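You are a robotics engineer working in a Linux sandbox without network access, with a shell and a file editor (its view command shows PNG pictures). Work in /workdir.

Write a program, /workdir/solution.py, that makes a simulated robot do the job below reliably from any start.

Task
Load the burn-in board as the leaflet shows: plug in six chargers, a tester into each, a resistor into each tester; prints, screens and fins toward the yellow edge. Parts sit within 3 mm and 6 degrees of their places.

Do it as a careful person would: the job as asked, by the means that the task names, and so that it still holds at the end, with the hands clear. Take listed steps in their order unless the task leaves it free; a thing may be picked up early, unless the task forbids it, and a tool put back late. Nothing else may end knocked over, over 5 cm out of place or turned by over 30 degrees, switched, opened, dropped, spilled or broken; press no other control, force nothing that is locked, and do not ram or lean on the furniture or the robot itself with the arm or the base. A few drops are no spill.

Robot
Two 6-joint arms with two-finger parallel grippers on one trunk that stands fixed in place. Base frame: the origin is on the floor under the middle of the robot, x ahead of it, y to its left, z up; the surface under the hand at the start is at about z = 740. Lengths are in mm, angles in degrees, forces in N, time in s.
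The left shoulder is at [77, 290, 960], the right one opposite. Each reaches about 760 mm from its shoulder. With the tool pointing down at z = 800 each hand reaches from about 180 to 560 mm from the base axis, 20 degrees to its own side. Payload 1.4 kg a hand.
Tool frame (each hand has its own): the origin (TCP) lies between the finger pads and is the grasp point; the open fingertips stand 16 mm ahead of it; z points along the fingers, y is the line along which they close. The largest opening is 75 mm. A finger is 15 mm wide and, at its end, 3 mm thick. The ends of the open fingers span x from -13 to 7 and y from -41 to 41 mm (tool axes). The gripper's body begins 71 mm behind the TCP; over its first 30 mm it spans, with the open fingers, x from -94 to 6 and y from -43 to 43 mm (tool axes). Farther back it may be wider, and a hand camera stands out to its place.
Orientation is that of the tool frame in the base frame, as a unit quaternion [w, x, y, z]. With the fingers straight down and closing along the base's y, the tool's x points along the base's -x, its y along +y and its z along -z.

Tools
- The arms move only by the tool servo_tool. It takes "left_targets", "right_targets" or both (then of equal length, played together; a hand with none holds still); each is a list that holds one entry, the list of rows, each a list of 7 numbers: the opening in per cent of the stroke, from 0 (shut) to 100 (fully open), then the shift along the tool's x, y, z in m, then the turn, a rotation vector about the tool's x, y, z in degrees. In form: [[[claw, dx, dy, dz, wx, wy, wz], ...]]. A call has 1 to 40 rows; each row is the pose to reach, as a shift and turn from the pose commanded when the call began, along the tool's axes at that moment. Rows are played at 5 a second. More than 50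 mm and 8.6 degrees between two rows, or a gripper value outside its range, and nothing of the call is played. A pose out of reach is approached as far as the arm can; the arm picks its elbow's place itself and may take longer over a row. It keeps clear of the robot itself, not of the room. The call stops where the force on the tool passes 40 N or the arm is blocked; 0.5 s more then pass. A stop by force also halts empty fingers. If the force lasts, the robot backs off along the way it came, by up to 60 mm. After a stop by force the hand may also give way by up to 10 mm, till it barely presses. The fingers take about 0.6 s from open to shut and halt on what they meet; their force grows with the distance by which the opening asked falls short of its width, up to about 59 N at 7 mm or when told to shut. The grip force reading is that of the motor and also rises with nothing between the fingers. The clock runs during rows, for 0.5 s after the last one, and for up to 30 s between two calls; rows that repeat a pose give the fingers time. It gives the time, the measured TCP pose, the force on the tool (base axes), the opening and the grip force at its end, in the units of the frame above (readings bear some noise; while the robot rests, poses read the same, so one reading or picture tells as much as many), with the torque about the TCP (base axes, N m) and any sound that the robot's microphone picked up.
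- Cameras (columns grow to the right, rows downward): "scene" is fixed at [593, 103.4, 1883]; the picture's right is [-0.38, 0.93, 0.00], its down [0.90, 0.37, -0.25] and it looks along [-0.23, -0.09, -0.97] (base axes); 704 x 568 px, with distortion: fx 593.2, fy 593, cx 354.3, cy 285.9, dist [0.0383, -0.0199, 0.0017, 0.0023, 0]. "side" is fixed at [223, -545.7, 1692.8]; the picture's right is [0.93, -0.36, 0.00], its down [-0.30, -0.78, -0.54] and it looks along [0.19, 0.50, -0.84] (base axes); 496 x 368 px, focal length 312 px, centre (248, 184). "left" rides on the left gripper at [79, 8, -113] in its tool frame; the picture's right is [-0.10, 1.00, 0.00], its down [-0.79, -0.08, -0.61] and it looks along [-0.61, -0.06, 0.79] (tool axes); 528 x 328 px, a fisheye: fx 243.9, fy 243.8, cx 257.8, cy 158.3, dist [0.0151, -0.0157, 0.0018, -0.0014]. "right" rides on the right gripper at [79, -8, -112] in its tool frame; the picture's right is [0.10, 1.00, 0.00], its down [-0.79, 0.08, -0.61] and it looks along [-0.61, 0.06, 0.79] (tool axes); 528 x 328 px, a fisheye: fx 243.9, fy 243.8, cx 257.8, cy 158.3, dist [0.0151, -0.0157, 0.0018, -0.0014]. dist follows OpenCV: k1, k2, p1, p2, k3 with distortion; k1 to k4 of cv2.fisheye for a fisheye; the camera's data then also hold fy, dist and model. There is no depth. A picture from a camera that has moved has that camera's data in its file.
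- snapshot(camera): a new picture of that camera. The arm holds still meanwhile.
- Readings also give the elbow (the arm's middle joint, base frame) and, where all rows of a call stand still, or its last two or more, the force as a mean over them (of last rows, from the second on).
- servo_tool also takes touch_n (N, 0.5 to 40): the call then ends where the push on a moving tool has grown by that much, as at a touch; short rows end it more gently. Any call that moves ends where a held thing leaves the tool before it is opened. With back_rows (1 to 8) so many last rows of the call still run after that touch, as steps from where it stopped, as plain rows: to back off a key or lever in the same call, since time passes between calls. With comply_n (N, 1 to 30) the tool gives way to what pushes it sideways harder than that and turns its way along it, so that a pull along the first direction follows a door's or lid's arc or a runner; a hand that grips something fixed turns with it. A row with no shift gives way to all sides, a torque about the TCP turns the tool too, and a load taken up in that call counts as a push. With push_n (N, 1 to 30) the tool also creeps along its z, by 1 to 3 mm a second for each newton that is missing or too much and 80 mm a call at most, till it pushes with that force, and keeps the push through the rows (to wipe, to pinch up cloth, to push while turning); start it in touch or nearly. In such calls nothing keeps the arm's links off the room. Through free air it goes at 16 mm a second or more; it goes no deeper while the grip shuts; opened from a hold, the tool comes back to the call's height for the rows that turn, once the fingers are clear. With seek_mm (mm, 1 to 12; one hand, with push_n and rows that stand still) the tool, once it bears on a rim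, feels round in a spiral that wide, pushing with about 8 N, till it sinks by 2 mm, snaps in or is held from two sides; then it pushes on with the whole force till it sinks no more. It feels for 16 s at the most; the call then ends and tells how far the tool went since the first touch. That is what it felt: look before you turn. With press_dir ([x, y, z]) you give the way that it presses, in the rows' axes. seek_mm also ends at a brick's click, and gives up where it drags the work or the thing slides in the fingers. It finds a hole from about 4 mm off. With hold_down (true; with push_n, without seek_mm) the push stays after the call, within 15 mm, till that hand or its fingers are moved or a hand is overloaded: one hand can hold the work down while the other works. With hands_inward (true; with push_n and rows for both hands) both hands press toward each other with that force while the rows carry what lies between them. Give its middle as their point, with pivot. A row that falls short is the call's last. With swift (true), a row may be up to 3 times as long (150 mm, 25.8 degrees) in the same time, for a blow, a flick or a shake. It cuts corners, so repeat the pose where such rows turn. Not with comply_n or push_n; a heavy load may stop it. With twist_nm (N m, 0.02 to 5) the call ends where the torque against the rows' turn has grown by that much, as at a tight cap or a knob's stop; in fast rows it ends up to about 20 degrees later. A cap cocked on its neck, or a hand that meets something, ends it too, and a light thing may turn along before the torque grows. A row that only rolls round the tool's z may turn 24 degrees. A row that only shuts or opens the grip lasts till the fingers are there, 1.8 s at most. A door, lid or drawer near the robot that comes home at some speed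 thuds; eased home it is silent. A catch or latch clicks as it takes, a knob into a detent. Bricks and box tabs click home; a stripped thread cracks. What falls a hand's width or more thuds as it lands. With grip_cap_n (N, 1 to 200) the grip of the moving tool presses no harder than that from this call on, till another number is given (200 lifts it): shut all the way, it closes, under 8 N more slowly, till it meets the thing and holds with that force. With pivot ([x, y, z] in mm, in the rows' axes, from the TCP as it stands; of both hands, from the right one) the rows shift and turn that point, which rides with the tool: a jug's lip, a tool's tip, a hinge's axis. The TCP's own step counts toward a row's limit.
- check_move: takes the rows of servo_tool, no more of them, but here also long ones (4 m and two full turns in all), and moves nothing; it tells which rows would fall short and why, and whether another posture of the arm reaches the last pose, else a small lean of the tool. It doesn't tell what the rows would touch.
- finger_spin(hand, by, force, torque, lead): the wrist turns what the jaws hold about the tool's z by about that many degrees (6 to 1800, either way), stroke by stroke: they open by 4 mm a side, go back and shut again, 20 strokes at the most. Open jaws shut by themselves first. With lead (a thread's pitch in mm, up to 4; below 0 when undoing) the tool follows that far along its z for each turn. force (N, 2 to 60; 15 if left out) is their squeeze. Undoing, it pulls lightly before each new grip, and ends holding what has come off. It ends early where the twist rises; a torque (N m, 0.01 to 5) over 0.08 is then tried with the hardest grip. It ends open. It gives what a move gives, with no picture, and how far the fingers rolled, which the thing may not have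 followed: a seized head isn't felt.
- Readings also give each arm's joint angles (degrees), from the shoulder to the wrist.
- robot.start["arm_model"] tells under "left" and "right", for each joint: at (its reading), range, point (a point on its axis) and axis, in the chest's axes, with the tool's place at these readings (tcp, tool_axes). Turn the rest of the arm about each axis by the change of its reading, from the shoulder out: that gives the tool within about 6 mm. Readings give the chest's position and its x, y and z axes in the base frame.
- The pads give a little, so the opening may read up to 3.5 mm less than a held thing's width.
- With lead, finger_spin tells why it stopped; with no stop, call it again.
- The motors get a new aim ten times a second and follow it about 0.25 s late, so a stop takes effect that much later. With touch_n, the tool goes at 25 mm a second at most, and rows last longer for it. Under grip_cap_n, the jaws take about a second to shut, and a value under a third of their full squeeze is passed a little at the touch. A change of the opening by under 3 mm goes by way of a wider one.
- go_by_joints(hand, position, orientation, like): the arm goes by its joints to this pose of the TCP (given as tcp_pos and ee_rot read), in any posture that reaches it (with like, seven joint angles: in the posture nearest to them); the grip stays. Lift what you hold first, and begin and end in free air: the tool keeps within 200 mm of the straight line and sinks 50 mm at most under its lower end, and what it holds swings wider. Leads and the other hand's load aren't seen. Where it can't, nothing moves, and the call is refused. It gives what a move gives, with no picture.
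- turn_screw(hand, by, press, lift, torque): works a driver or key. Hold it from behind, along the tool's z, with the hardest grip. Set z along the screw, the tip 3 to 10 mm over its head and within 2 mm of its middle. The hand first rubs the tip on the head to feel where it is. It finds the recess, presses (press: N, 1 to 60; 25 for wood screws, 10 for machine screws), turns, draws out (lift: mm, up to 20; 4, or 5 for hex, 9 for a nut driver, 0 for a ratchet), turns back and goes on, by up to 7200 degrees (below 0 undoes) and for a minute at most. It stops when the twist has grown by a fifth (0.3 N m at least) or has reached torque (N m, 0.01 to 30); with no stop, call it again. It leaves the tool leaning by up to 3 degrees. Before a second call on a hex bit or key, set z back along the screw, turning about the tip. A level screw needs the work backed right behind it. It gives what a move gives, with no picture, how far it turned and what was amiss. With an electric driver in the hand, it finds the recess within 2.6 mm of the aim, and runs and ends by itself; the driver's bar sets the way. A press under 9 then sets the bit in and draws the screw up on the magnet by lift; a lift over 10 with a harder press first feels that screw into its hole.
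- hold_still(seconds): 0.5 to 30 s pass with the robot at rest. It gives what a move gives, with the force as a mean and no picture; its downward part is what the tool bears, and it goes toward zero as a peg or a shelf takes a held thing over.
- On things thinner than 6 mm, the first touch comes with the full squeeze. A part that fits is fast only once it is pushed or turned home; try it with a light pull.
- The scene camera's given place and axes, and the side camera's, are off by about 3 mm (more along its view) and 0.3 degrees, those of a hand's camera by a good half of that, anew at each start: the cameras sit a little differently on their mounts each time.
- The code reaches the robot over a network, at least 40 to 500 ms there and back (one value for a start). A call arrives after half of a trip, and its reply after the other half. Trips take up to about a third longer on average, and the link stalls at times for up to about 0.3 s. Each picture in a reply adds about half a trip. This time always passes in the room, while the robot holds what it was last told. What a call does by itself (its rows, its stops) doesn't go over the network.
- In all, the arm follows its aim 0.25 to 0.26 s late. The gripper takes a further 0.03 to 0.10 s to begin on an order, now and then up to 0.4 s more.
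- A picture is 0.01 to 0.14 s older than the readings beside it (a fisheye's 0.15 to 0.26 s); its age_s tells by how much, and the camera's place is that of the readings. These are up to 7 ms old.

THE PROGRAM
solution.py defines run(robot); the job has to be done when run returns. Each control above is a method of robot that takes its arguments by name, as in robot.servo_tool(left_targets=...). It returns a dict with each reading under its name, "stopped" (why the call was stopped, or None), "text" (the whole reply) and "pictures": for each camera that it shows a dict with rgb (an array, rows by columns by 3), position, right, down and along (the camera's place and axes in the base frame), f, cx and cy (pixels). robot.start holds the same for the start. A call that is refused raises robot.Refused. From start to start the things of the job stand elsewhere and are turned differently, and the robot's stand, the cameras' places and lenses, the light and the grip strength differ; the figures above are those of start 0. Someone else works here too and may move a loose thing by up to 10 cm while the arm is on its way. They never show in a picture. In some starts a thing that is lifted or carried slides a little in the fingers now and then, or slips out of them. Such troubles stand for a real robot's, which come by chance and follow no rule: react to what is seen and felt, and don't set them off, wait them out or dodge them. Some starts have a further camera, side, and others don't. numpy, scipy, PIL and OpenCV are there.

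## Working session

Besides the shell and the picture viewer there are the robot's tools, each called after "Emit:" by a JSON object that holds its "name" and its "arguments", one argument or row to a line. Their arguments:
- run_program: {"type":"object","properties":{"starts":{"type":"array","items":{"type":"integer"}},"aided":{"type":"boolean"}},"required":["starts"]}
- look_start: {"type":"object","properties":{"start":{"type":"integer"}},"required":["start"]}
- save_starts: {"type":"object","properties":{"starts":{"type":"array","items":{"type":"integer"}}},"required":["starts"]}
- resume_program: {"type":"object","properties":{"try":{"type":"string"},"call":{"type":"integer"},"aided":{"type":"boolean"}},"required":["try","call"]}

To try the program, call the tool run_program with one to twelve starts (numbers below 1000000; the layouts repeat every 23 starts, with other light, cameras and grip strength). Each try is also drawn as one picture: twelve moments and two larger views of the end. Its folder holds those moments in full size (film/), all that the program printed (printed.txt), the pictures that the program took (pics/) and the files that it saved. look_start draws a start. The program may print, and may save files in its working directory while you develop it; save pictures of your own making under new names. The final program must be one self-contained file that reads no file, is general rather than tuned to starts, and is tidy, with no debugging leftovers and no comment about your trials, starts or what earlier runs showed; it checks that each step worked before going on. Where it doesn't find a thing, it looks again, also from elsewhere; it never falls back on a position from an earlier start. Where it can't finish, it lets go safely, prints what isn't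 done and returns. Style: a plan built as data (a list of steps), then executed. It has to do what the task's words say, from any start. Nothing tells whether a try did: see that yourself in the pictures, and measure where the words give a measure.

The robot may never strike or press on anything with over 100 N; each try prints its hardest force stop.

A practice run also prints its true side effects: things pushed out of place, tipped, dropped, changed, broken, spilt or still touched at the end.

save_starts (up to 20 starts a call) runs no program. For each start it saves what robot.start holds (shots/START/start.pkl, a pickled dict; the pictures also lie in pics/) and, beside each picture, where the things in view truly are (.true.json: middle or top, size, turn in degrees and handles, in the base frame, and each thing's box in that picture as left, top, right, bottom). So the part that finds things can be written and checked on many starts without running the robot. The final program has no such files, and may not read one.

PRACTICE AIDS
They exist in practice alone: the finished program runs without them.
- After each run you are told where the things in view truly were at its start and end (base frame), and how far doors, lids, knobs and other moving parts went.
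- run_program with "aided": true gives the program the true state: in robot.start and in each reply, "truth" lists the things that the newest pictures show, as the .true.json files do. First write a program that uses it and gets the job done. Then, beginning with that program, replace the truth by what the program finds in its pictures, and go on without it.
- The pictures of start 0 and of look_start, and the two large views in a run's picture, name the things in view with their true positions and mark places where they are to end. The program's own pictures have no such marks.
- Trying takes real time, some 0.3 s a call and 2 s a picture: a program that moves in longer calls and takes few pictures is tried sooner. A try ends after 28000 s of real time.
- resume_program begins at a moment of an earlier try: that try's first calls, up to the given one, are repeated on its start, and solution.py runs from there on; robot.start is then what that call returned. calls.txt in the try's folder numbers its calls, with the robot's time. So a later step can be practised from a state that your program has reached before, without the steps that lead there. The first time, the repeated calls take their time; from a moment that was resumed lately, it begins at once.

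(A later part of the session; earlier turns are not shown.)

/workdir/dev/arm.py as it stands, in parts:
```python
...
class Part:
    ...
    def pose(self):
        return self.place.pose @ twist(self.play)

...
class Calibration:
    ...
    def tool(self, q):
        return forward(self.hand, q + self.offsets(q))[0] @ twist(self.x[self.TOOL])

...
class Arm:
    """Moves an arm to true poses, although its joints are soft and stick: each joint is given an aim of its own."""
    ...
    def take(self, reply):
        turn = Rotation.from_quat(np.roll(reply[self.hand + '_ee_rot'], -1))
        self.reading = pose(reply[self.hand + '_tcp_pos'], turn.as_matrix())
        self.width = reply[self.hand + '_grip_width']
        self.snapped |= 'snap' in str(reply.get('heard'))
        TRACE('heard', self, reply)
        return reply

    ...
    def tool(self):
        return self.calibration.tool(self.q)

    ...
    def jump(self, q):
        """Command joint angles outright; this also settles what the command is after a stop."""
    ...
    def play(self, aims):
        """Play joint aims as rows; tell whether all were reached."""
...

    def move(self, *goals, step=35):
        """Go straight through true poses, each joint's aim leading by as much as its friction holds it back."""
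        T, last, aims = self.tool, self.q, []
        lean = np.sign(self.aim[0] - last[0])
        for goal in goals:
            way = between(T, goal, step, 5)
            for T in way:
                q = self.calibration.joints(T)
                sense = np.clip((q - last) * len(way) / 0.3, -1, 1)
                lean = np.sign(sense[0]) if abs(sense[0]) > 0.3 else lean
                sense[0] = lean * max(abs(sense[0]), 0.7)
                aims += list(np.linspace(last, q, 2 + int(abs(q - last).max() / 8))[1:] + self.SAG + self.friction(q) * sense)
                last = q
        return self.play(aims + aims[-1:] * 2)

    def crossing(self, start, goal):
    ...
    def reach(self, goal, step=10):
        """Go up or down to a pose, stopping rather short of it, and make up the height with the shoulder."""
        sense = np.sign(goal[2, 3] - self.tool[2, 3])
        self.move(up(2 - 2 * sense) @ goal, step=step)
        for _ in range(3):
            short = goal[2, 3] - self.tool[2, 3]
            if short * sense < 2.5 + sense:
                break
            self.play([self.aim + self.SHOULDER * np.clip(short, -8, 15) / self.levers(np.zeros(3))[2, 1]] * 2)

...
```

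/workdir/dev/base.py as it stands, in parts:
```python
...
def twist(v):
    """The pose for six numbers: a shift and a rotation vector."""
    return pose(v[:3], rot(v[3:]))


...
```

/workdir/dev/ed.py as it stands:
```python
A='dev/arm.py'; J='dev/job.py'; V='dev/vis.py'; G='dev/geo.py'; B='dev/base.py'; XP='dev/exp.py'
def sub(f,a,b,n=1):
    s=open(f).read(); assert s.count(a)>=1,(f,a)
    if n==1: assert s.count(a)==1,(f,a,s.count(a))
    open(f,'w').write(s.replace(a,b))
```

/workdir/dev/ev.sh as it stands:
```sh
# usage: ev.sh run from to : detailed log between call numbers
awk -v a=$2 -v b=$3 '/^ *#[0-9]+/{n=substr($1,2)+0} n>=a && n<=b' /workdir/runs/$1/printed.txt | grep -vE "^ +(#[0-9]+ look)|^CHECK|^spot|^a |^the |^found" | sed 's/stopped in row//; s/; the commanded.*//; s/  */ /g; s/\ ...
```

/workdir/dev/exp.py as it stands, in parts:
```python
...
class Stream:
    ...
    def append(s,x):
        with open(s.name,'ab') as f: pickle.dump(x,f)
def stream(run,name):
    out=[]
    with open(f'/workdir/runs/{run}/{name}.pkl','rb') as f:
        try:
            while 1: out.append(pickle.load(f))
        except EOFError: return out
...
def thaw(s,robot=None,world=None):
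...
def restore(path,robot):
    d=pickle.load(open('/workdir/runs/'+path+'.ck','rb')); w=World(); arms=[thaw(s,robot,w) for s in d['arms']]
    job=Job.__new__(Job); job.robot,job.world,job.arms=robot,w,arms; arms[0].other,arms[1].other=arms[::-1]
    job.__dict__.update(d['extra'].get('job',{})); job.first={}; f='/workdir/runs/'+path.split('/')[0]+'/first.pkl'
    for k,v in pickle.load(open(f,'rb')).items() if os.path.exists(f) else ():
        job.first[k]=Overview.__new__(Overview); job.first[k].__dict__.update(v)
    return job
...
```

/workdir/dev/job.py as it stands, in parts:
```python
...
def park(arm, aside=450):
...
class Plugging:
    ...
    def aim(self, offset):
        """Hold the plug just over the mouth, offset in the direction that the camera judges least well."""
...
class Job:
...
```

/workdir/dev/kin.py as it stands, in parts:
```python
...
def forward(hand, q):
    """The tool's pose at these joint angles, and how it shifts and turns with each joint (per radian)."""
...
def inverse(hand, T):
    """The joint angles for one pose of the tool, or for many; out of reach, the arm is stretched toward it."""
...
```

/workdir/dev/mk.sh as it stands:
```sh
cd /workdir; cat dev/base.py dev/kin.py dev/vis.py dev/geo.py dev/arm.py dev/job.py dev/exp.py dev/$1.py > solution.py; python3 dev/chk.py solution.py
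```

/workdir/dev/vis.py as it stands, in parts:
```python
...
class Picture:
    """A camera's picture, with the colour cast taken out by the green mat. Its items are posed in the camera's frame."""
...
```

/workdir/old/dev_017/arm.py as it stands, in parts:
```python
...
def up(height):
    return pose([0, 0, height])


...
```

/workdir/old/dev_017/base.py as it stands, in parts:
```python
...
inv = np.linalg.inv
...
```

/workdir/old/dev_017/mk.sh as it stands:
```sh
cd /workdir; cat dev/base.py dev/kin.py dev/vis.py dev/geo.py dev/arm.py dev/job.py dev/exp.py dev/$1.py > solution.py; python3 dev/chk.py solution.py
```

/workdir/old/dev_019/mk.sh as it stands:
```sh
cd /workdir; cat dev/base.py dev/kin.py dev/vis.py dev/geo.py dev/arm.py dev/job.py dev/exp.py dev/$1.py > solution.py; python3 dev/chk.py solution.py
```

Emit:
{"name": "run_program", "arguments": {
  "starts": [208],
  "aided": true
}}

```text
start 208: the program ran to its end; ended at 43 s after 27 calls; force stops 0; side effects: none; picture: runs/026_start208/film.png
truly, at the start (base frame, mm): new charger middle [365.0, 359.0, 780.0], turned -51.0 degrees; usb tester middle [483.0, 20.0, 771.0], turned -98.0 degrees; load resistor middle [467.0, -324.0, 771.0], turned -119.0 degrees; new charger middle [408.0, 306.0, 780.0], turned -51.0 degrees; usb tester middle [476.0, -29.0, 771.0], turned -98.0 degrees; load resistor middle [440.0, -372.0, 771.0], turned -119.0 degrees; new charger middle [450.0, 253.0, 780.0], turned -51.0 degrees; usb tester middle [469.0, -79.0, 771.0], turned -98.0 degrees; load resistor middle [413.0, -420.0, 771.0], turned -119.0 degrees; new charger middle [413.0, 398.0, 780.0], turned -51.0 degrees; usb tester middle [462.0, -128.0, 771.0], turned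 -98.0 degrees; load resistor middle [518.0, -353.0, 771.0], turned -119.0 degrees; new charger middle [456.0, 345.0, 780.0], turned -51.0 degrees; usb tester middle [455.0, -178.0, 771.0], turned -98.0 degrees; load resistor middle [491.0, -401.0, 771.0], turned -119.0 degrees; new charger middle [498.0, 292.0, 780.0], turned -51.0 degrees
truly, at the end (base frame, mm): new charger middle [365.0, 359.0, 780.0], turned -51.0 degrees; usb tester middle [483.0, 20.0, 771.0], turned -98.0 degrees; load resistor middle [467.0, -324.0, 771.0], turned -119.0 degrees; new charger middle [408.0, 306.0, 780.0], turned -51.0 degrees; usb tester middle [476.0, -29.0, 771.0], turned -98.0 degrees; load resistor middle [440.0, -372.0, 771.0], turned -119.0 degrees; new charger middle [450.0, 253.0, 780.0], turned -51.0 degrees; usb tester middle [469.0, -79.0, 771.0], turned -98.0 degrees; load resistor middle [413.0, -420.0, 771.0], turned -119.0 degrees; new charger middle [413.0, 398.0, 780.0], turned -51.0 degrees; usb tester middle [462.0, -128.0, 771.0], turned -98.0 degrees; load resistor middle [518.0, -353.0, 771.0], turned -119.0 degrees; new charger middle [456.0, 345.0, 780.0], turned -51.0 degrees; usb tester middle [455.0, -178.0, 771.0], turned -98.0 degrees; load resistor middle [491.0, -401.0, 771.0], turned -119.0 degrees; new charger middle [498.0, 292.0, 780.0], turned -51.0 degrees
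```

```bash
cd /workdir && d=$(ls -d runs/026*); echo $d; cut -c1-160 $d/printed.txt | head -24
```

```text
runs/026_start208
7.7 [599.7, 6.7, 845.7] [ 69.7 -58.1  43.9] [5.9, 5.4, 1.2] mine False None
8.9 [596.4, 3.8, 838.5] [ 69.6 -56.8  43.8] [4.9, 4.4, -2.3] mine False None
10.1 [596.4, 3.9, 844.0] [ 68.7 -56.   43.5] [3.3, 1.6, -4.0] mine False None
11.3 [598.3, 4.5, 856.1] [ 67.5 -56.1  43.7] [2.5, 0.4, -2.7] mine False None
15.1 [500.0, -216.2, 868.9] [22.  19.7 12.1] [-0.2, 0.2, -4.2] mine False None
16.9 [505.0, -214.2, 873.7] [21.9 19.  11.8] [0.2, 0.0, -4.3] mine False None
22.6 [599.2, 7.1, 844.0] [ 68.9 -56.1  42.4] [5.9, 4.3, 0.8] mine False None
23.8 [599.2, 6.5, 842.9] [ 69.7 -57.5  43.4] [9.9, 5.5, -0.8] mine False None
25.1 [597.5, 5.2, 846.5] [ 68.4 -55.7  43. ] [5.5, 5.5, -2.6] mine False None
26.3 [601.5, 7.5, 867.3] [ 67.  -57.   43.6] [13.5, 10.0, 0.2] mine False None
27.3 [592.4, 3.3, 865.7] [ 63.  -49.1  40.5] [8.4, 6.5, 0.7] mine [ 61.5 -48.5  40. ] None
29.1 [589.3, 0.5, 860.7] [ 62.3 -46.8  39.5] [-2.6, -2.5, -2.5] mine False None
30.1 [577.7, -0.8, 860.6] [ 58.9 -40.5  37.3] [11.0, 7.0, -1.0] mine [ 56.7 -40.5  37. ] None
31.9 [573.3, -3.4, 853.5] [ 59.1 -39.6  37.6] [2.5, 0.3, -3.9] mine False None
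33.0 [569.3, 0.0, 873.8] [ 55.5 -36.7  36.5] [12.7, 9.0, 0.7] mine [ 53.4 -35.5  35.8] None
34.8 [568.8, 0.2, 874.8] [ 55.2 -36.4  36.3] [11.3, 8.2, 0.3] mine False None
35.8 [555.3, -2.3, 875.1] [ 52.3 -31.5  35.4] [11.4, 9.0, -0.1] mine [ 50.  -30.6  34.5] None
37.6 [555.1, -1.8, 877.6] [ 51.9 -31.2  35.3] [11.5, 7.7, 0.6] mine False None
38.6 [529.9, -3.3, 886.5] [ 46.2 -23.2  34. ] [9.8, 7.8, 1.2] mine [ 44.3 -23.   33.4] None
40.4 [530.3, -2.4, 888.8] [ 46.1 -23.5  34.1] [8.7, 8.1, 0.4] mine False None
41.5 [531.9, -28.3, 883.5] [ 44.  -19.1  32.7] [11.0, 8.1, 1.3] mine [ 41.5 -17.7  30.5] None
43.3 [532.8, -27.8, 884.0] [ 43.7 -18.6  32. ] [9.6, 8.6, -0.5] mine False None
ALL DONE
                                                                                                                                                                
```

```bash
cd /workdir && cat > dev/x2.py <<'E'
def main(robot):
    job=Job(robot); l,a=job.arms; park(l); a.opening=0
    def series(tag):
        out=[(a.motors-a.aim)[1:3]]
        for k in range(6):
            r=a.take(robot.hold_still(seconds=0.5)); out.append((a.motors-a.aim)[1:3])
        print(tag,a.aim[1:3],' '.join('%.1f/%.1f'%tuple(o) for o in out),np.round(r['right_ft_force']))
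    for q2,q3 in ((40,-15),(50,-32),(57,-43),(64,-56)):
        q=np.array([33.9,q2,q3,50-q2-q3,-23.7,23.5]); a.jump(q-8*Arm.SHOULDER); a.play([q]*3); series('down')
        a.play([q-4.5*Arm.SHOULDER]*2); series('up  ')
E
sh dev/mk.sh x2
```

```text
(no output)
```

Emit:
{"name": "run_program", "arguments": {
  "starts": [208,209],
  "aided": true
}}

```text
start 208: the program ran to its end; ended at 82 s after 61 calls; force stops 0; side effects: none; picture: runs/027_start208/film.png
truly, at the start (base frame, mm): new charger middle [365.0, 359.0, 780.0], turned -51.0 degrees; usb tester middle [483.0, 20.0, 771.0], turned -98.0 degrees; load resistor middle [467.0, -324.0, 771.0], turned -119.0 degrees; new charger middle [408.0, 306.0, 780.0], turned -51.0 degrees; usb tester middle [476.0, -29.0, 771.0], turned -98.0 degrees; load resistor middle [440.0, -372.0, 771.0], turned -119.0 degrees; new charger middle [450.0, 253.0, 780.0], turned -51.0 degrees; usb tester middle [469.0, -79.0, 771.0], turned -98.0 degrees; load resistor middle [413.0, -420.0, 771.0], turned -119.0 degrees; new charger middle [413.0, 398.0, 780.0], turned -51.0 degrees; usb tester middle [462.0, -128.0, 771.0], turned -98.0 degrees; load resistor middle [518.0, -353.0, 771.0], turned -119.0 degrees; new charger middle [456.0, 345.0, 780.0], turned -51.0 degrees; usb tester middle [455.0, -178.0, 771.0], turned -98.0 degrees; load resistor middle [491.0, -401.0, 771.0], turned -119.0 degrees; new charger middle [498.0, 292.0, 780.0], turned -51.0 degrees
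truly, at the end (base frame, mm): new charger middle [365.0, 359.0, 780.0], turned -51.0 degrees; usb tester middle [483.0, 20.0, 771.0], turned -98.0 degrees; load resistor middle [467.0, -324.0, 771.0], turned -119.0 degrees; new charger middle [408.0, 306.0, 780.0], turned -51.0 degrees; usb tester middle [476.0, -29.0, 771.0], turned -98.0 degrees; load resistor middle [440.0, -372.0, 771.0], turned -119.0 degrees; new charger middle [450.0, 253.0, 780.0], turned -51.0 degrees; usb tester middle [469.0, -79.0, 771.0], turned -98.0 degrees; load resistor middle [413.0, -420.0, 771.0], turned -119.0 degrees; new charger middle [413.0, 398.0, 780.0], turned -51.0 degrees; usb tester middle [462.0, -128.0, 771.0], turned -98.0 degrees; load resistor middle [518.0, -353.0, 771.0], turned -119.0 degrees; new charger middle [456.0, 345.0, 780.0], turned -51.0 degrees; usb tester middle [455.0, -178.0, 771.0], turned -98.0 degrees; load resistor middle [491.0, -401.0, 771.0], turned -119.0 degrees; new charger middle [498.0, 292.0, 780.0], turned -51.0 degrees

start 209: the program ran to its end; ended at 65 s after 60 calls; force stops 0; side effects: none; picture: runs/027_start209/film.png
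truly, at the start (base frame, mm): new charger middle [488.0, 324.0, 780.0], turned -105.0 degrees; usb tester middle [481.0, 20.0, 771.0], turned -88.0 degrees; load resistor middle [621.0, -356.0, 771.0], turned -67.0 degrees; new charger middle [470.0, 259.0, 780.0], turned -105.0 degrees; usb tester middle [482.0, -30.0, 771.0], turned -88.0 degrees; load resistor middle [642.0, -406.0, 771.0], turned -67.0 degrees; new charger middle [452.0, 193.0, 780.0], turned -105.0 degrees; usb tester middle [484.0, -80.0, 771.0], turned -88.0 degrees; load resistor middle [664.0, -457.0, 771.0], turned -67.0 degrees; new charger middle [548.0, 308.0, 780.0], turned -105.0 degrees; usb tester middle [486.0, -130.0, 771.0], turned -88.0 degrees; load resistor middle [674.0, -333.0, 771.0], turned -67.0 degrees; new charger middle [529.0, 242.0, 780.0], turned -105.0 degrees; usb tester middle [487.0, -180.0, 771.0], turned -88.0 degrees; load resistor middle [696.0, -384.0, 771.0], turned -67.0 degrees; new charger middle [511.0, 177.0, 780.0], turned -105.0 degrees
truly, at the end (base frame, mm): new charger middle [488.0, 324.0, 780.0], turned -105.0 degrees; usb tester middle [481.0, 20.0, 771.0], turned -88.0 degrees; load resistor middle [621.0, -356.0, 771.0], turned -67.0 degrees; new charger middle [470.0, 259.0, 780.0], turned -105.0 degrees; usb tester middle [482.0, -30.0, 771.0], turned -88.0 degrees; load resistor middle [642.0, -406.0, 771.0], turned -67.0 degrees; new charger middle [452.0, 193.0, 780.0], turned -105.0 degrees; usb tester middle [484.0, -80.0, 771.0], turned -88.0 degrees; load resistor middle [664.0, -457.0, 771.0], turned -67.0 degrees; new charger middle [548.0, 308.0, 780.0], turned -105.0 degrees; usb tester middle [486.0, -130.0, 771.0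], turned -88.0 degrees; load resistor middle [674.0, -333.0, 771.0], turned -67.0 degrees; new charger middle [529.0, 242.0, 780.0], turned -105.0 degrees; usb tester middle [487.0, -180.0, 771.0], turned -88.0 degrees; load resistor middle [696.0, -384.0, 771.0], turned -67.0 degrees; new charger middle [511.0, 177.0, 780.0], turned -105.0 degrees
```

```bash
cd /workdir && for d in runs/027*; do echo $d; cut -c1-160 $d/printed.txt | head -9; done
```

```text
runs/027_start208
down [ 40. -15.] -1.1/0.3 -1.2/0.4 -1.2/0.4 -1.3/0.7 -1.3/0.7 -1.3/0.7 -1.2/0.7 [-2. -2.  1.]
up   [ 35.5 -15. ] 1.6/0.9 1.6/0.9 1.6/0.8 1.6/1.0 1.6/0.8 1.7/0.6 1.6/0.7 [ 2.  1. -2.]
down [ 50. -32.] -1.5/0.6 -1.5/0.7 -1.5/0.7 -1.5/0.7 -1.5/0.7 -1.5/0.8 -1.6/0.9 [-5. -4.  1.]
up   [ 45.5 -32. ] 1.6/1.5 1.6/1.4 1.5/1.5 1.5/1.5 1.5/1.4 1.5/1.3 1.5/1.2 [ 4.  2. -3.]
down [ 57. -43.] -1.0/0.2 -1.0/0.3 -1.0/0.4 -0.8/-0.1 -0.8/-0.2 -0.8/-0.1 -0.8/-0.1 [ 1. -0.  2.]
up   [ 52.5 -43. ] 2.5/0.5 2.4/0.4 2.3/0.6 2.3/0.4 2.2/0.5 2.1/0.9 2.2/0.5 [ 5.  3. -2.]
down [ 64. -56.] -1.6/-0.2 -1.4/-0.6 -1.5/-0.4 -1.7/0.0 -1.7/0.2 -1.3/-0.7 -1.1/-1.1 [ 0. -0.  3.]
up   [ 59.5 -56. ] 2.8/-0.4 2.9/-0.6 2.9/-0.6 2.5/0.0 2.8/-0.6 3.3/-1.7 2.6/-0.4 [ 6.  3. -2.]
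ALL DONE
runs/027_start209
down [ 40. -15.] -1.5/1.2 -1.5/1.3 -1.5/1.2 -1.5/1.2 -1.5/1.2 -1.5/1.1 -1.4/1.1 [-6. -4.  0.]
up   [ 35.5 -15. ] 1.9/1.1 1.9/1.2 1.9/1.1 1.8/1.1 1.7/1.3 1.8/1.1 1.8/0.9 [ 4.  2. -3.]
down [ 50. -32.] -1.0/0.5 -1.0/0.5 -1.0/0.5 -1.0/0.5 -1.0/0.5 -1.0/0.5 -1.0/0.5 [-7. -5. -1.]
up   [ 45.5 -32. ] 2.1/0.5 2.1/0.5 2.1/0.4 2.1/0.5 1.9/0.8 1.9/0.8 1.9/0.8 [ 6.  3. -2.]
down [ 57. -43.] -1.0/0.6 -1.0/0.6 -1.0/0.7 -1.0/0.7 -0.9/0.5 -0.9/0.5 -0.9/0.5 [-4. -4. -0.]
up   [ 52.5 -43. ] 2.3/0.3 2.3/0.3 2.2/0.3 2.2/0.2 2.3/0.1 2.2/0.4 2.2/0.3 [11.  8. -0.]
down [ 64. -56.] -2.0/1.6 -1.7/1.1 -1.8/1.2 -1.8/1.2 -1.8/1.3 -1.8/1.4 -1.8/1.2 [-4. -3. -0.]
up   [ 59.5 -56. ] 2.6/-0.1 2.6/-0.2 2.4/0.1 2.4/0.0 2.4/-0.0 2.2/0.5 2.2/0.4 [10.  7. -0.]
ALL DONE
```

```bash
cd /workdir && cat > dev/x2.py <<'E'
def main(robot):
    L={n:(name,kw) for n,name,kw,r in stream('023_start208','log')}
    job=Job(robot); l,a=job.arms; park(l); a.opening=0
    rows=L[139][1]['right_targets'][0]; q=np.array([-12,65.1,-56.5,44.6,-23,23.6]); A=forward('right',q)[0]
    for k in (1,2,3,4,6,7,9,11,13):
        a.jump(q-[0,12,-15,0,0,0]); a.play([q+2*Arm.SHOULDER]*3); a.play([q]*3)
        r=a.take(robot.servo_tool(right_targets=[rows[:k]])); T=A@twist(np.array(rows[k-1][1:])*np.repeat([1000,1],3)); aim=inverse('right',T); out=[]
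        for i in range(4):
            out.append('%s %s'%((a.motors-aim)[:4].round(1),(a.reading-T)[[0,2],3].round()))
            a.reading=Picture(robot.snapshot(camera='right')['pictures']['right']).pose@inv(a.given_mount)
        print(k,aim[:4].round(),*out,(r['stopped'] or '')[:50])
E
sh dev/mk.sh x2
```

```text
(no output)
```

Emit:
{"name": "run_program", "arguments": {
  "starts": [208],
  "aided": true
}}

```text
start 208: the program ran to its end; ended at 78 s after 73 calls; force stops 0; side effects: none; picture: runs/028_start208/film.png
truly, at the start (base frame, mm): new charger middle [365.0, 359.0, 780.0], turned -51.0 degrees; usb tester middle [483.0, 20.0, 771.0], turned -98.0 degrees; load resistor middle [467.0, -324.0, 771.0], turned -119.0 degrees; new charger middle [408.0, 306.0, 780.0], turned -51.0 degrees; usb tester middle [476.0, -29.0, 771.0], turned -98.0 degrees; load resistor middle [440.0, -372.0, 771.0], turned -119.0 degrees; new charger middle [450.0, 253.0, 780.0], turned -51.0 degrees; usb tester middle [469.0, -79.0, 771.0], turned -98.0 degrees; load resistor middle [413.0, -420.0, 771.0], turned -119.0 degrees; new charger middle [413.0, 398.0, 780.0], turned -51.0 degrees; usb tester middle [462.0, -128.0, 771.0], turned -98.0 degrees; load resistor middle [518.0, -353.0, 771.0], turned -119.0 degrees; new charger middle [456.0, 345.0, 780.0], turned -51.0 degrees; usb tester middle [455.0, -178.0, 771.0], turned -98.0 degrees; load resistor middle [491.0, -401.0, 771.0], turned -119.0 degrees; new charger middle [498.0, 292.0, 780.0], turned -51.0 degrees
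truly, at the end (base frame, mm): new charger middle [365.0, 359.0, 780.0], turned -51.0 degrees; usb tester middle [483.0, 20.0, 771.0], turned -98.0 degrees; load resistor middle [467.0, -324.0, 771.0], turned -119.0 degrees; new charger middle [408.0, 306.0, 780.0], turned -51.0 degrees; usb tester middle [476.0, -29.0, 771.0], turned -98.0 degrees; load resistor middle [440.0, -372.0, 771.0], turned -119.0 degrees; new charger middle [450.0, 253.0, 780.0], turned -51.0 degrees; usb tester middle [469.0, -79.0, 771.0], turned -98.0 degrees; load resistor middle [413.0, -420.0, 771.0], turned -119.0 degrees; new charger middle [413.0, 398.0, 780.0], turned -51.0 degrees; usb tester middle [462.0, -128.0, 771.0], turned -98.0 degrees; load resistor middle [518.0, -353.0, 771.0], turned -119.0 degrees; new charger middle [456.0, 345.0, 780.0], turned -51.0 degrees; usb tester middle [455.0, -178.0, 771.0], turned -98.0 degrees; load resistor middle [491.0, -401.0, 771.0], turned -119.0 degrees; new charger middle [498.0, 292.0, 780.0], turned -51.0 degrees
```

```bash
cd /workdir && for d in runs/028*; do echo $d; sed 's/\. / /g; s/  */ /g' $d/printed.txt | head -10; done
```

```text
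runs/028_start208
1 [-11 61 -48 40.] [-0.2 1.7 0.1 1.3] [ -7 -22.] [-0.2 1.2 2.4 0.6] [-12 -29.] [-0.2 1.2 1.9 0.6] [-11 -26.] [-0.2 1.2 1.9 0.6] [-11 -26.] 
2 [-11 57 -40 37.] [-0.6 1.7 0 1.1] [ -7 -20.] [-0.5 0.4 2 -0.6] [ -7 -16.] [-0.4 0.4 2.1 -0.5] [ -7 -17.] [-0.4 0.4 2 -0.6] [ -6 -16.] 
3 [-10 53 -36 36.] [-0.4 1.3 0.1 0.5] [ -4 -15.] [-0.2 -0.5 2.1 -1.4] [-3 -6.] [-0.2 -1 1.9 -1.7] [-0 1.] [-0.2 -1 1.9 -1.5] [-1 0.] 
4 [ -9 50 -31 35.] [-0.3 1.7 -1.2 1 ] [ -1 -12.] [-0.2 0.1 0.9 -1 ] [-0 -6.] [-0.2 0.1 1.5 -1.3] [-2 -9.] [-0.2 0.1 1.6 -1.3] [-2 -9.] 
6 [-10 41 -18 30.] [ 0.4 1.6 -1 1.5] [ -3 -10.] [ 0.4 -0.3 1.2 -0.6] [-3 -3.] [ 0.3 -0.2 1.3 -1.5] [-0 -2.] [ 0.4 -0.3 1.4 -1.4] [-0 -3.] 
7 [-12 38 -12 28.] [0.2 2.2 2.3 1.6] [-20 -35.] [0.4 2.2 2.7 1.4] [-21 -37.] [0.3 2.2 2.5 1.4] [-20 -36.] [0.3 2.2 2.3 1.4] [-19 -35.] stopped in row 7 (right hand): the arm was blocked
9 [-15 34 -4 23.] [ 0.4 1.9 -0.3 1.6] [ -6 -17.] [0.5 1.8 1.6 1.2] [-14 -27.] [0.5 1.8 1.6 1.2] [-14 -26.] [0.5 1.8 1.6 1.2] [-14 -26.] 
11 [-23 26 9 16.] [0.2 1.5 1.9 1.5] [-17 -25.] [0.3 1.4 2.2 1.3] [-18 -26.] [0.3 1.4 2.2 1.3] [-18 -26.] [0.2 1.5 1.8 1.2] [-15 -24.] stopped in row 11 (right hand): the arm was blocke
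13 [-32 20 18 11.] [-0 1.6 -0.2 1.9] [-10 -14.] [-0.1 1.6 1.7 1.4] [-17 -24.] [-0 1.5 1.9 1.2] [-17 -25.] [-0.1 1.6 1.9 1.2] [-17 -25.] 
ALL DONE
```

```bash
cd /workdir && PYTHONPATH=$PYTHONPATH:dev python3 - <<'E'
from ed import *
sub(A,'''    def move(self, *goals, step=35):
        """Go straight through true poses, each joint's aim leading by as much as its friction holds it back."""
        T, last, aims = self.tool, self.q, []
''','''    def aims(self, goals, step):
        """Aims that lead straight through true poses, each ahead by as much as its joint's friction holds it back."""
        T, last, aims = self.tool, self.q, []
''')
sub(A,'''        return self.play(aims + aims[-1:] * 2)
''','''        return aims + aims[-1:] * 2

    def move(self, *goals):
        """Go through poses at an even pace, easing into every change of it, lest the soft arm swing."""
        aims = np.array([self.aim, *self.aims(goals, 35)])
        times = np.r_[0, np.cumsum((abs(np.diff(aims, axis=0)) / self.PACE).max(1))]
        rows = np.arange(-2, times[-1] + 5)
        return self.play(np.transpose([np.convolve(np.interp(rows, times, joint), [0.25] * 4, 'valid') for joint in aims.T]))
''')
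sub(A,'''        self.move(up(2 - 2 * sense) @ goal, step=step)''','''        self.play(self.aims([up(2 - 2 * sense) @ goal], step))''')
sub(A,'''    SAG = ''','''    PACE = np.array([4.3, 4.3, 6, 6, 6, 6])           # degrees a row
    SAG = ''')
E
grep -n "move(" dev/job.py dev/arm.py; cat > dev/x3.py <<'E'
def main(robot):
    l=[l for l in stream('023_start208','looks') if l['n']==142][0]; job=restore('023_start208/d40',robot)
    a=job.arms[1]=thaw(l['state'],robot,job.world); a.other=job.arms[0]; a.take(robot.start); a.aim=np.array([33.9,65.1,-56.5,44.6,-23,23.6]); a.aim_known=True
    T=[a.calibration.tool(np.array(q)) for q in ([37.7,46.2,-23.8,34.7,-26.2,27.1],[14.8,21.7,17.1,11.9,-12,8.5])]
    T=[up(-25)@t for t in T]
    a.move(*T); print((a.tool-T[1])[:3,3],robot.n)
E
sh dev/mk.sh x3
```

```text
dev/job.py:149:    if not any(arm.move(*arm.crossing(gate(arm, arm.tool), goal)) for _ in range(2)):
dev/job.py:185:            arm.move(arm.tool @ twist(untwist(inv(arm.tool) @ goal()) / legs))
dev/job.py:207:        arm.move(above())
dev/job.py:265:    arm.move(up(40) @ tool)
dev/job.py:305:                    arm.move(up(16) @ self.hover())
dev/job.py:376:        arm.move(vantage(arm, spot, turn))
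dev/job.py:413:                    wanted.remove(station)
dev/arm.py:297:    def move(self, *goals):
```

Emit:
{"name": "resume_program", "arguments": {
  "try": "023_start208",
  "call": 138
}}

```text
start 208: the program ran to its end; ended at 251 s after 1 calls; force stops 0; side effects: burn charger0 is still touched; picture: runs/029_start208/film.png
truly, at the start (base frame, mm): new charger middle [365.0, 359.0, 780.0], turned -51.0 degrees; usb tester middle [483.0, 20.0, 771.0], turned -98.0 degrees; load resistor middle [467.0, -324.0, 771.0], turned -119.0 degrees; new charger middle [408.0, 306.0, 780.0], turned -51.0 degrees; usb tester middle [476.0, -29.0, 771.0], turned -98.0 degrees; load resistor middle [440.0, -372.0, 771.0], turned -119.0 degrees; new charger middle [450.0, 253.0, 780.0], turned -51.0 degrees; usb tester middle [469.0, -79.0, 771.0], turned -98.0 degrees; load resistor middle [413.0, -420.0, 771.0], turned -119.0 degrees; new charger middle [413.0, 398.0, 780.0], turned -51.0 degrees; usb tester middle [462.0, -128.0, 771.0], turned -98.0 degrees; load resistor middle [518.0, -353.0, 771.0], turned -119.0 degrees; new charger middle [456.0, 345.0, 780.0], turned -51.0 degrees; usb tester middle [455.0, -178.0, 771.0], turned -98.0 degrees; load resistor middle [491.0, -401.0, 771.0], turned -119.0 degrees; new charger middle [498.0, 292.0, 780.0], turned -51.0 degrees
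truly, at the end (base frame, mm): new charger middle [498.0, -209.0, 843.0], turned -91.0 degrees; usb tester middle [483.0, 20.0, 771.0], turned -98.0 degrees; load resistor middle [467.0, -324.0, 771.0], turned -119.0 degrees; new charger middle [408.0, 306.0, 780.0], turned -51.0 degrees; usb tester middle [467.0, -29.0, 774.0], turned -98.0 degrees; load resistor middle [440.0, -372.0, 771.0], turned -119.0 degrees; new charger middle [450.0, 253.0, 780.0], turned -51.0 degrees; usb tester middle [424.0, -88.0, 747.0], turned -35.0 degrees; load resistor middle [413.0, -420.0, 771.0], turned -119.0 degrees; new charger middle [414.0, 399.0, 780.0], turned -53.0 degrees; usb tester middle [412.0, -133.0, 747.0], turned 76.0 degrees; load resistor middle [518.0, -353.0, 771.0], turned -119.0 degrees; new charger middle [457.0, 344.0, 780.0], turned -53.0 degrees; usb tester middle [455.0, -178.0, 771.0], turned -96.0 degrees; load resistor middle [491.0, -401.0, 771.0], turned -119.0 degrees; new charger middle [499.0, 291.0, 780.0], turned -51.0 degrees
```

```bash
cd /workdir && head -c 600 runs/029*/printed.txt
```

```text
[-13.96  -4.39 -18.44] 1
ALL DONE
                                                                                                                                                                                                                                                                                                                                                                                                                                                                                                                                                                                      
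```

```bash
cd /workdir && sed -i 's/up(-25)/up(0)/' dev/x3.py && sh dev/mk.sh x3
```

```text
(no output)
```

Emit:
{"name": "resume_program", "arguments": {
  "try": "023_start208",
  "call": 138
}}

```text
start 208: the program ran to its end; ended at 251 s after 1 calls; force stops 0; side effects: burn charger0 is still touched; picture: runs/030_start208/film.png
truly, at the start (base frame, mm): new charger middle [365.0, 359.0, 780.0], turned -51.0 degrees; usb tester middle [483.0, 20.0, 771.0], turned -98.0 degrees; load resistor middle [467.0, -324.0, 771.0], turned -119.0 degrees; new charger middle [408.0, 306.0, 780.0], turned -51.0 degrees; usb tester middle [476.0, -29.0, 771.0], turned -98.0 degrees; load resistor middle [440.0, -372.0, 771.0], turned -119.0 degrees; new charger middle [450.0, 253.0, 780.0], turned -51.0 degrees; usb tester middle [469.0, -79.0, 771.0], turned -98.0 degrees; load resistor middle [413.0, -420.0, 771.0], turned -119.0 degrees; new charger middle [413.0, 398.0, 780.0], turned -51.0 degrees; usb tester middle [462.0, -128.0, 771.0], turned -98.0 degrees; load resistor middle [518.0, -353.0, 771.0], turned -119.0 degrees; new charger middle [456.0, 345.0, 780.0], turned -51.0 degrees; usb tester middle [455.0, -178.0, 771.0], turned -98.0 degrees; load resistor middle [491.0, -401.0, 771.0], turned -119.0 degrees; new charger middle [498.0, 292.0, 780.0], turned -51.0 degrees
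truly, at the end (base frame, mm): new charger middle [499.0, -208.0, 867.0], turned -91.0 degrees; usb tester middle [483.0, 20.0, 771.0], turned -98.0 degrees; load resistor middle [467.0, -324.0, 771.0], turned -119.0 degrees; new charger middle [408.0, 306.0, 780.0], turned -51.0 degrees; usb tester middle [476.0, -30.0, 771.0], turned -97.0 degrees; load resistor middle [440.0, -372.0, 771.0], turned -119.0 degrees; new charger middle [450.0, 253.0, 780.0], turned -51.0 degrees; usb tester middle [466.0, -137.0, 774.0], turned -102.0 degrees; load resistor middle [413.0, -420.0, 771.0], turned -119.0 degrees; new charger middle [414.0, 399.0, 780.0], turned -53.0 degrees; usb tester middle [457.0, -176.0, 774.0], turned -102.0 degrees; load resistor middle [518.0, -353.0, 771.0], turned -119.0 degrees; new charger middle [457.0, 344.0, 780.0], turned -53.0 degrees; usb tester middle [447.0, -219.0, 766.0], turned -161.0 degrees; load resistor middle [491.0, -401.0, 771.0], turned -119.0 degrees; new charger middle [499.0, 291.0, 780.0], turned -51.0 degrees
```

```bash
cd /workdir && head -c 40 runs/030*/printed.txt; e(){ sh dev/ev.sh "$@" | grep -vE "load |loose" ; echo; }; e 023_start211 595 720 | cut -c1-110 | head -70
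```

```text
[-16.    -4.66 -21.92] 1
ALL DONE
      #600 hover [-0.6 1.1 8.1 0.4 -0.5 0.1] w 45.6 
#606 hover [-0.5 -0.4 7.9 0 -0.6 -0.1] w 45.6 
#608 landed [-3.1 -1.1 -0.6 -0.4 0.8 -0 ] w 45.6 
AGAIN
#613 hover [-1.1 -0.1 9.2 0 -0.7 0.1] w 45.6 
#623 hover [-1.6 0.5 6.8 -0 0.1 0 ] w 45.6 
#625 hover [-0.9 -0.6 7.3 -0.3 -0.1 -0.2] w 45.6 
#634 hover [-0.3 0.6 7.3 0.1 -0.3 0 ] w 45.6 
#636 landed [0.5 -0.1 -6.2 -0.1 0.3 0 ] w 45.6 
#637 press 16 [1.8 -0.4 -14.6 -0.1 -0.1 -0.1] w 45.6 
STOP 7 (right hand): the force on the tool passed its limit at 40 N (the readings are from after the stop)
#639 press 25 [2.2 -0.8 -20.6 -0.1 -0.1 -0.2] w 45.6 
#642 seated [-0.5 -0 0.1 -0.1 0.6 -0.1] w 45.6 
play [-0.1 -0.12 0.01 -0.1 -0.11 0.27] 37.4 snapped
STEP charger 2
route 0.28 left z [0.74 0 -0.67] y [0 1 0] chargers 3 -> board 2 
#652 above [-1.3 -5.9 1 0.6 0.7 -0.4] w 59.3 
#657 down [-4.3 -3.6 -4.5 -0.4 1 -0.3] w 59.3 
#661 shut [-0.5 0.2 -3.6 0.6 0 0.3] w 45.4 
#676 hover [-0.4 0.5 6.7 0.2 -0.1 0.1] w 45.4 
#678 landed [0.5 0.3 -7 0.5 0.4 0.3] w 45.4 
#679 press 16 [0.7 0.5 -15.7 0.6 0.6 0.4] w 45.4 
#680 press 25 [1.3 0.7 -19.4 0 0.1 0.5] w 45.4 snap
#682 seated [-0.5 0.2 -0.1 0.1 1.2 0.5] w 45.4 
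play [-0.08 0.13 0.04 0.17 -0.06 -0.03] 37.4 snapped
STEP charger 1
route 0.11 left z [0.63 0 -0.78] y [0 1 0] chargers 4 -> board 1 
#689 above [1.7 -4.6 0.9 0.3 0.2 -1 ] w 59.3 
#694 down [0.3 -3.2 0.1 -0 0.2 0.1] w 59.3 
#697 shut [0.2 -0 -1.3 1.1 0.4 1.1] w 45.4 
slid? 0.08 0.89 [12.35 0.03 13.49 -1.06 -6.59 -0.82]
slid? 0.89 0.14 [0.78 -0.52 -2.19 -0.38 0.43 1.71]
#701 TROUBLE the charger has slid too far in the fingers left [508 23 914]
#710 hover [1 -1.8 5.8 0.4 0 -0 ] w 45.4 
#719 hover [-0.1 -1.3 5.3 0.3 0.2 0.1] w 45.4 
```

```bash
cd /workdir && ls && ls dev && wc -l dev/base.py dev/kin.py dev/vis.py dev/geo.py dev/arm.py dev/job.py dev/exp.py && cat dev/mk.sh && cat dev/base.py
```

```text
dev
old
pics
runs
shots
show.py
solution.py
start0
tmp
an.sh
arm.py
ba.py
base.py
bo.py
c.py
c2.py
c3.py
cases.py
chk.py
cl.py
d1.py
d2.py
d3.py
d4.py
e1.py
e2.py
e3.py
e4.py
e5.py
e6.py
e7.py
e8.py
e9.py
ed.py
ev.sh
exp.py
f1.py
f10.py
f2.py
f3.py
f4.py
f5.py
f6.py
f7.py
f8.py
f9.py
full.py
g1.py
g2.py
g3.py
g4.py
g5.py
geo.py
job.py
k1.py
k2.py
k3.py
kin.py
lag.py
lib.py
m.py
m2.py
mk.sh
p1.py
pl.py
plot.py
pr.py
r1.py
rw.py
s1.py
s2.py
sb.py
sb0.py
sl.py
smoke.py
st.sh
stat.py
su.py
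t1.py
t2.py
t3.py
v.py
vis.py
w1.py
w2.py
w2.sh
w3.py
w4.py
w5.py
w6.py
w7.py
w8.py
x1.py
x2.py
x3.py
   67 dev/base.py
   40 dev/kin.py
  497 dev/vis.py
   90 dev/geo.py
  518 dev/arm.py
  555 dev/job.py
  120 dev/exp.py
 1887 total
cd /workdir; cat dev/base.py dev/kin.py dev/vis.py dev/geo.py dev/arm.py dev/job.py dev/exp.py dev/$1.py > solution.py; python3 dev/chk.py solution.py
"""Load the burn-in board: six chargers, a tester into each charger, a resistor into each tester.

The scene camera finds the board and the three trays (the stations). The arms' readings are too coarse for plugs, so
at every stage the hand's camera fits a model of the station, and of the part in the fingers, to its picture.
Poses are 4 x 4 matrices; lengths are in mm, angles in degrees and forces in N. In the frame of a part or a station,
z is up and the front (print, screen, fins, yellow edge) faces -x; a part's origin is where its plug leaves its body.
"""
from contextlib import contextmanager, suppress
from dataclasses import dataclass, replace
from functools import cache
from itertools import product

import cv2
import numpy as np
from numpy.linalg import inv, norm
from scipy.spatial import ConvexHull
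from scipy.spatial.transform import Rotation


# ---------------------------------------------------------------- poses

X, Y, Z = np.eye(3)
DOWN = np.diag([-1.0, 1.0, -1.0])


def rot(v):
    return Rotation.from_rotvec(np.radians(v)).as_matrix()


def pose(p=(0, 0, 0), R=np.eye(3)):
    T = np.eye(4)
    T[:3, :3], T[:3, 3] = R, p
    return T


def up(height):
    return pose(height * Z)


def twist(v):
    """The pose for six numbers: a shift and a rotation vector."""
    return pose(v[:3], rot(v[3:]))


def untwist(T):
    return np.r_[T[:3, 3], np.degrees(Rotation.from_matrix(T[:3, :3]).as_rotvec())]


def adjoint(T):
    """Carries a small twist from the frame T to the frame in which T is given."""
    R = T[:3, :3]
    return np.block([[R, np.radians(np.cross(np.eye(3), T[:3, 3]) @ R)], [np.zeros((3, 3)), R]])


def apply(T, P):
    return np.asarray(P, float) @ T[:3, :3].T + T[:3, 3]


def unit(v):
    return v / np.maximum(norm(v, axis=-1, keepdims=True), 1e-9)


def between(A, B, step, turn):
    """Poses along the straight way from A to B, the last being B."""
    v = untwist(inv(A) @ B)
    n = int(max(1, np.ceil(norm(v[:3]) / step), np.ceil(norm(v[3:]) / turn)))
    return [A @ twist(v * k / n) for k in range(1, n + 1)]
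```

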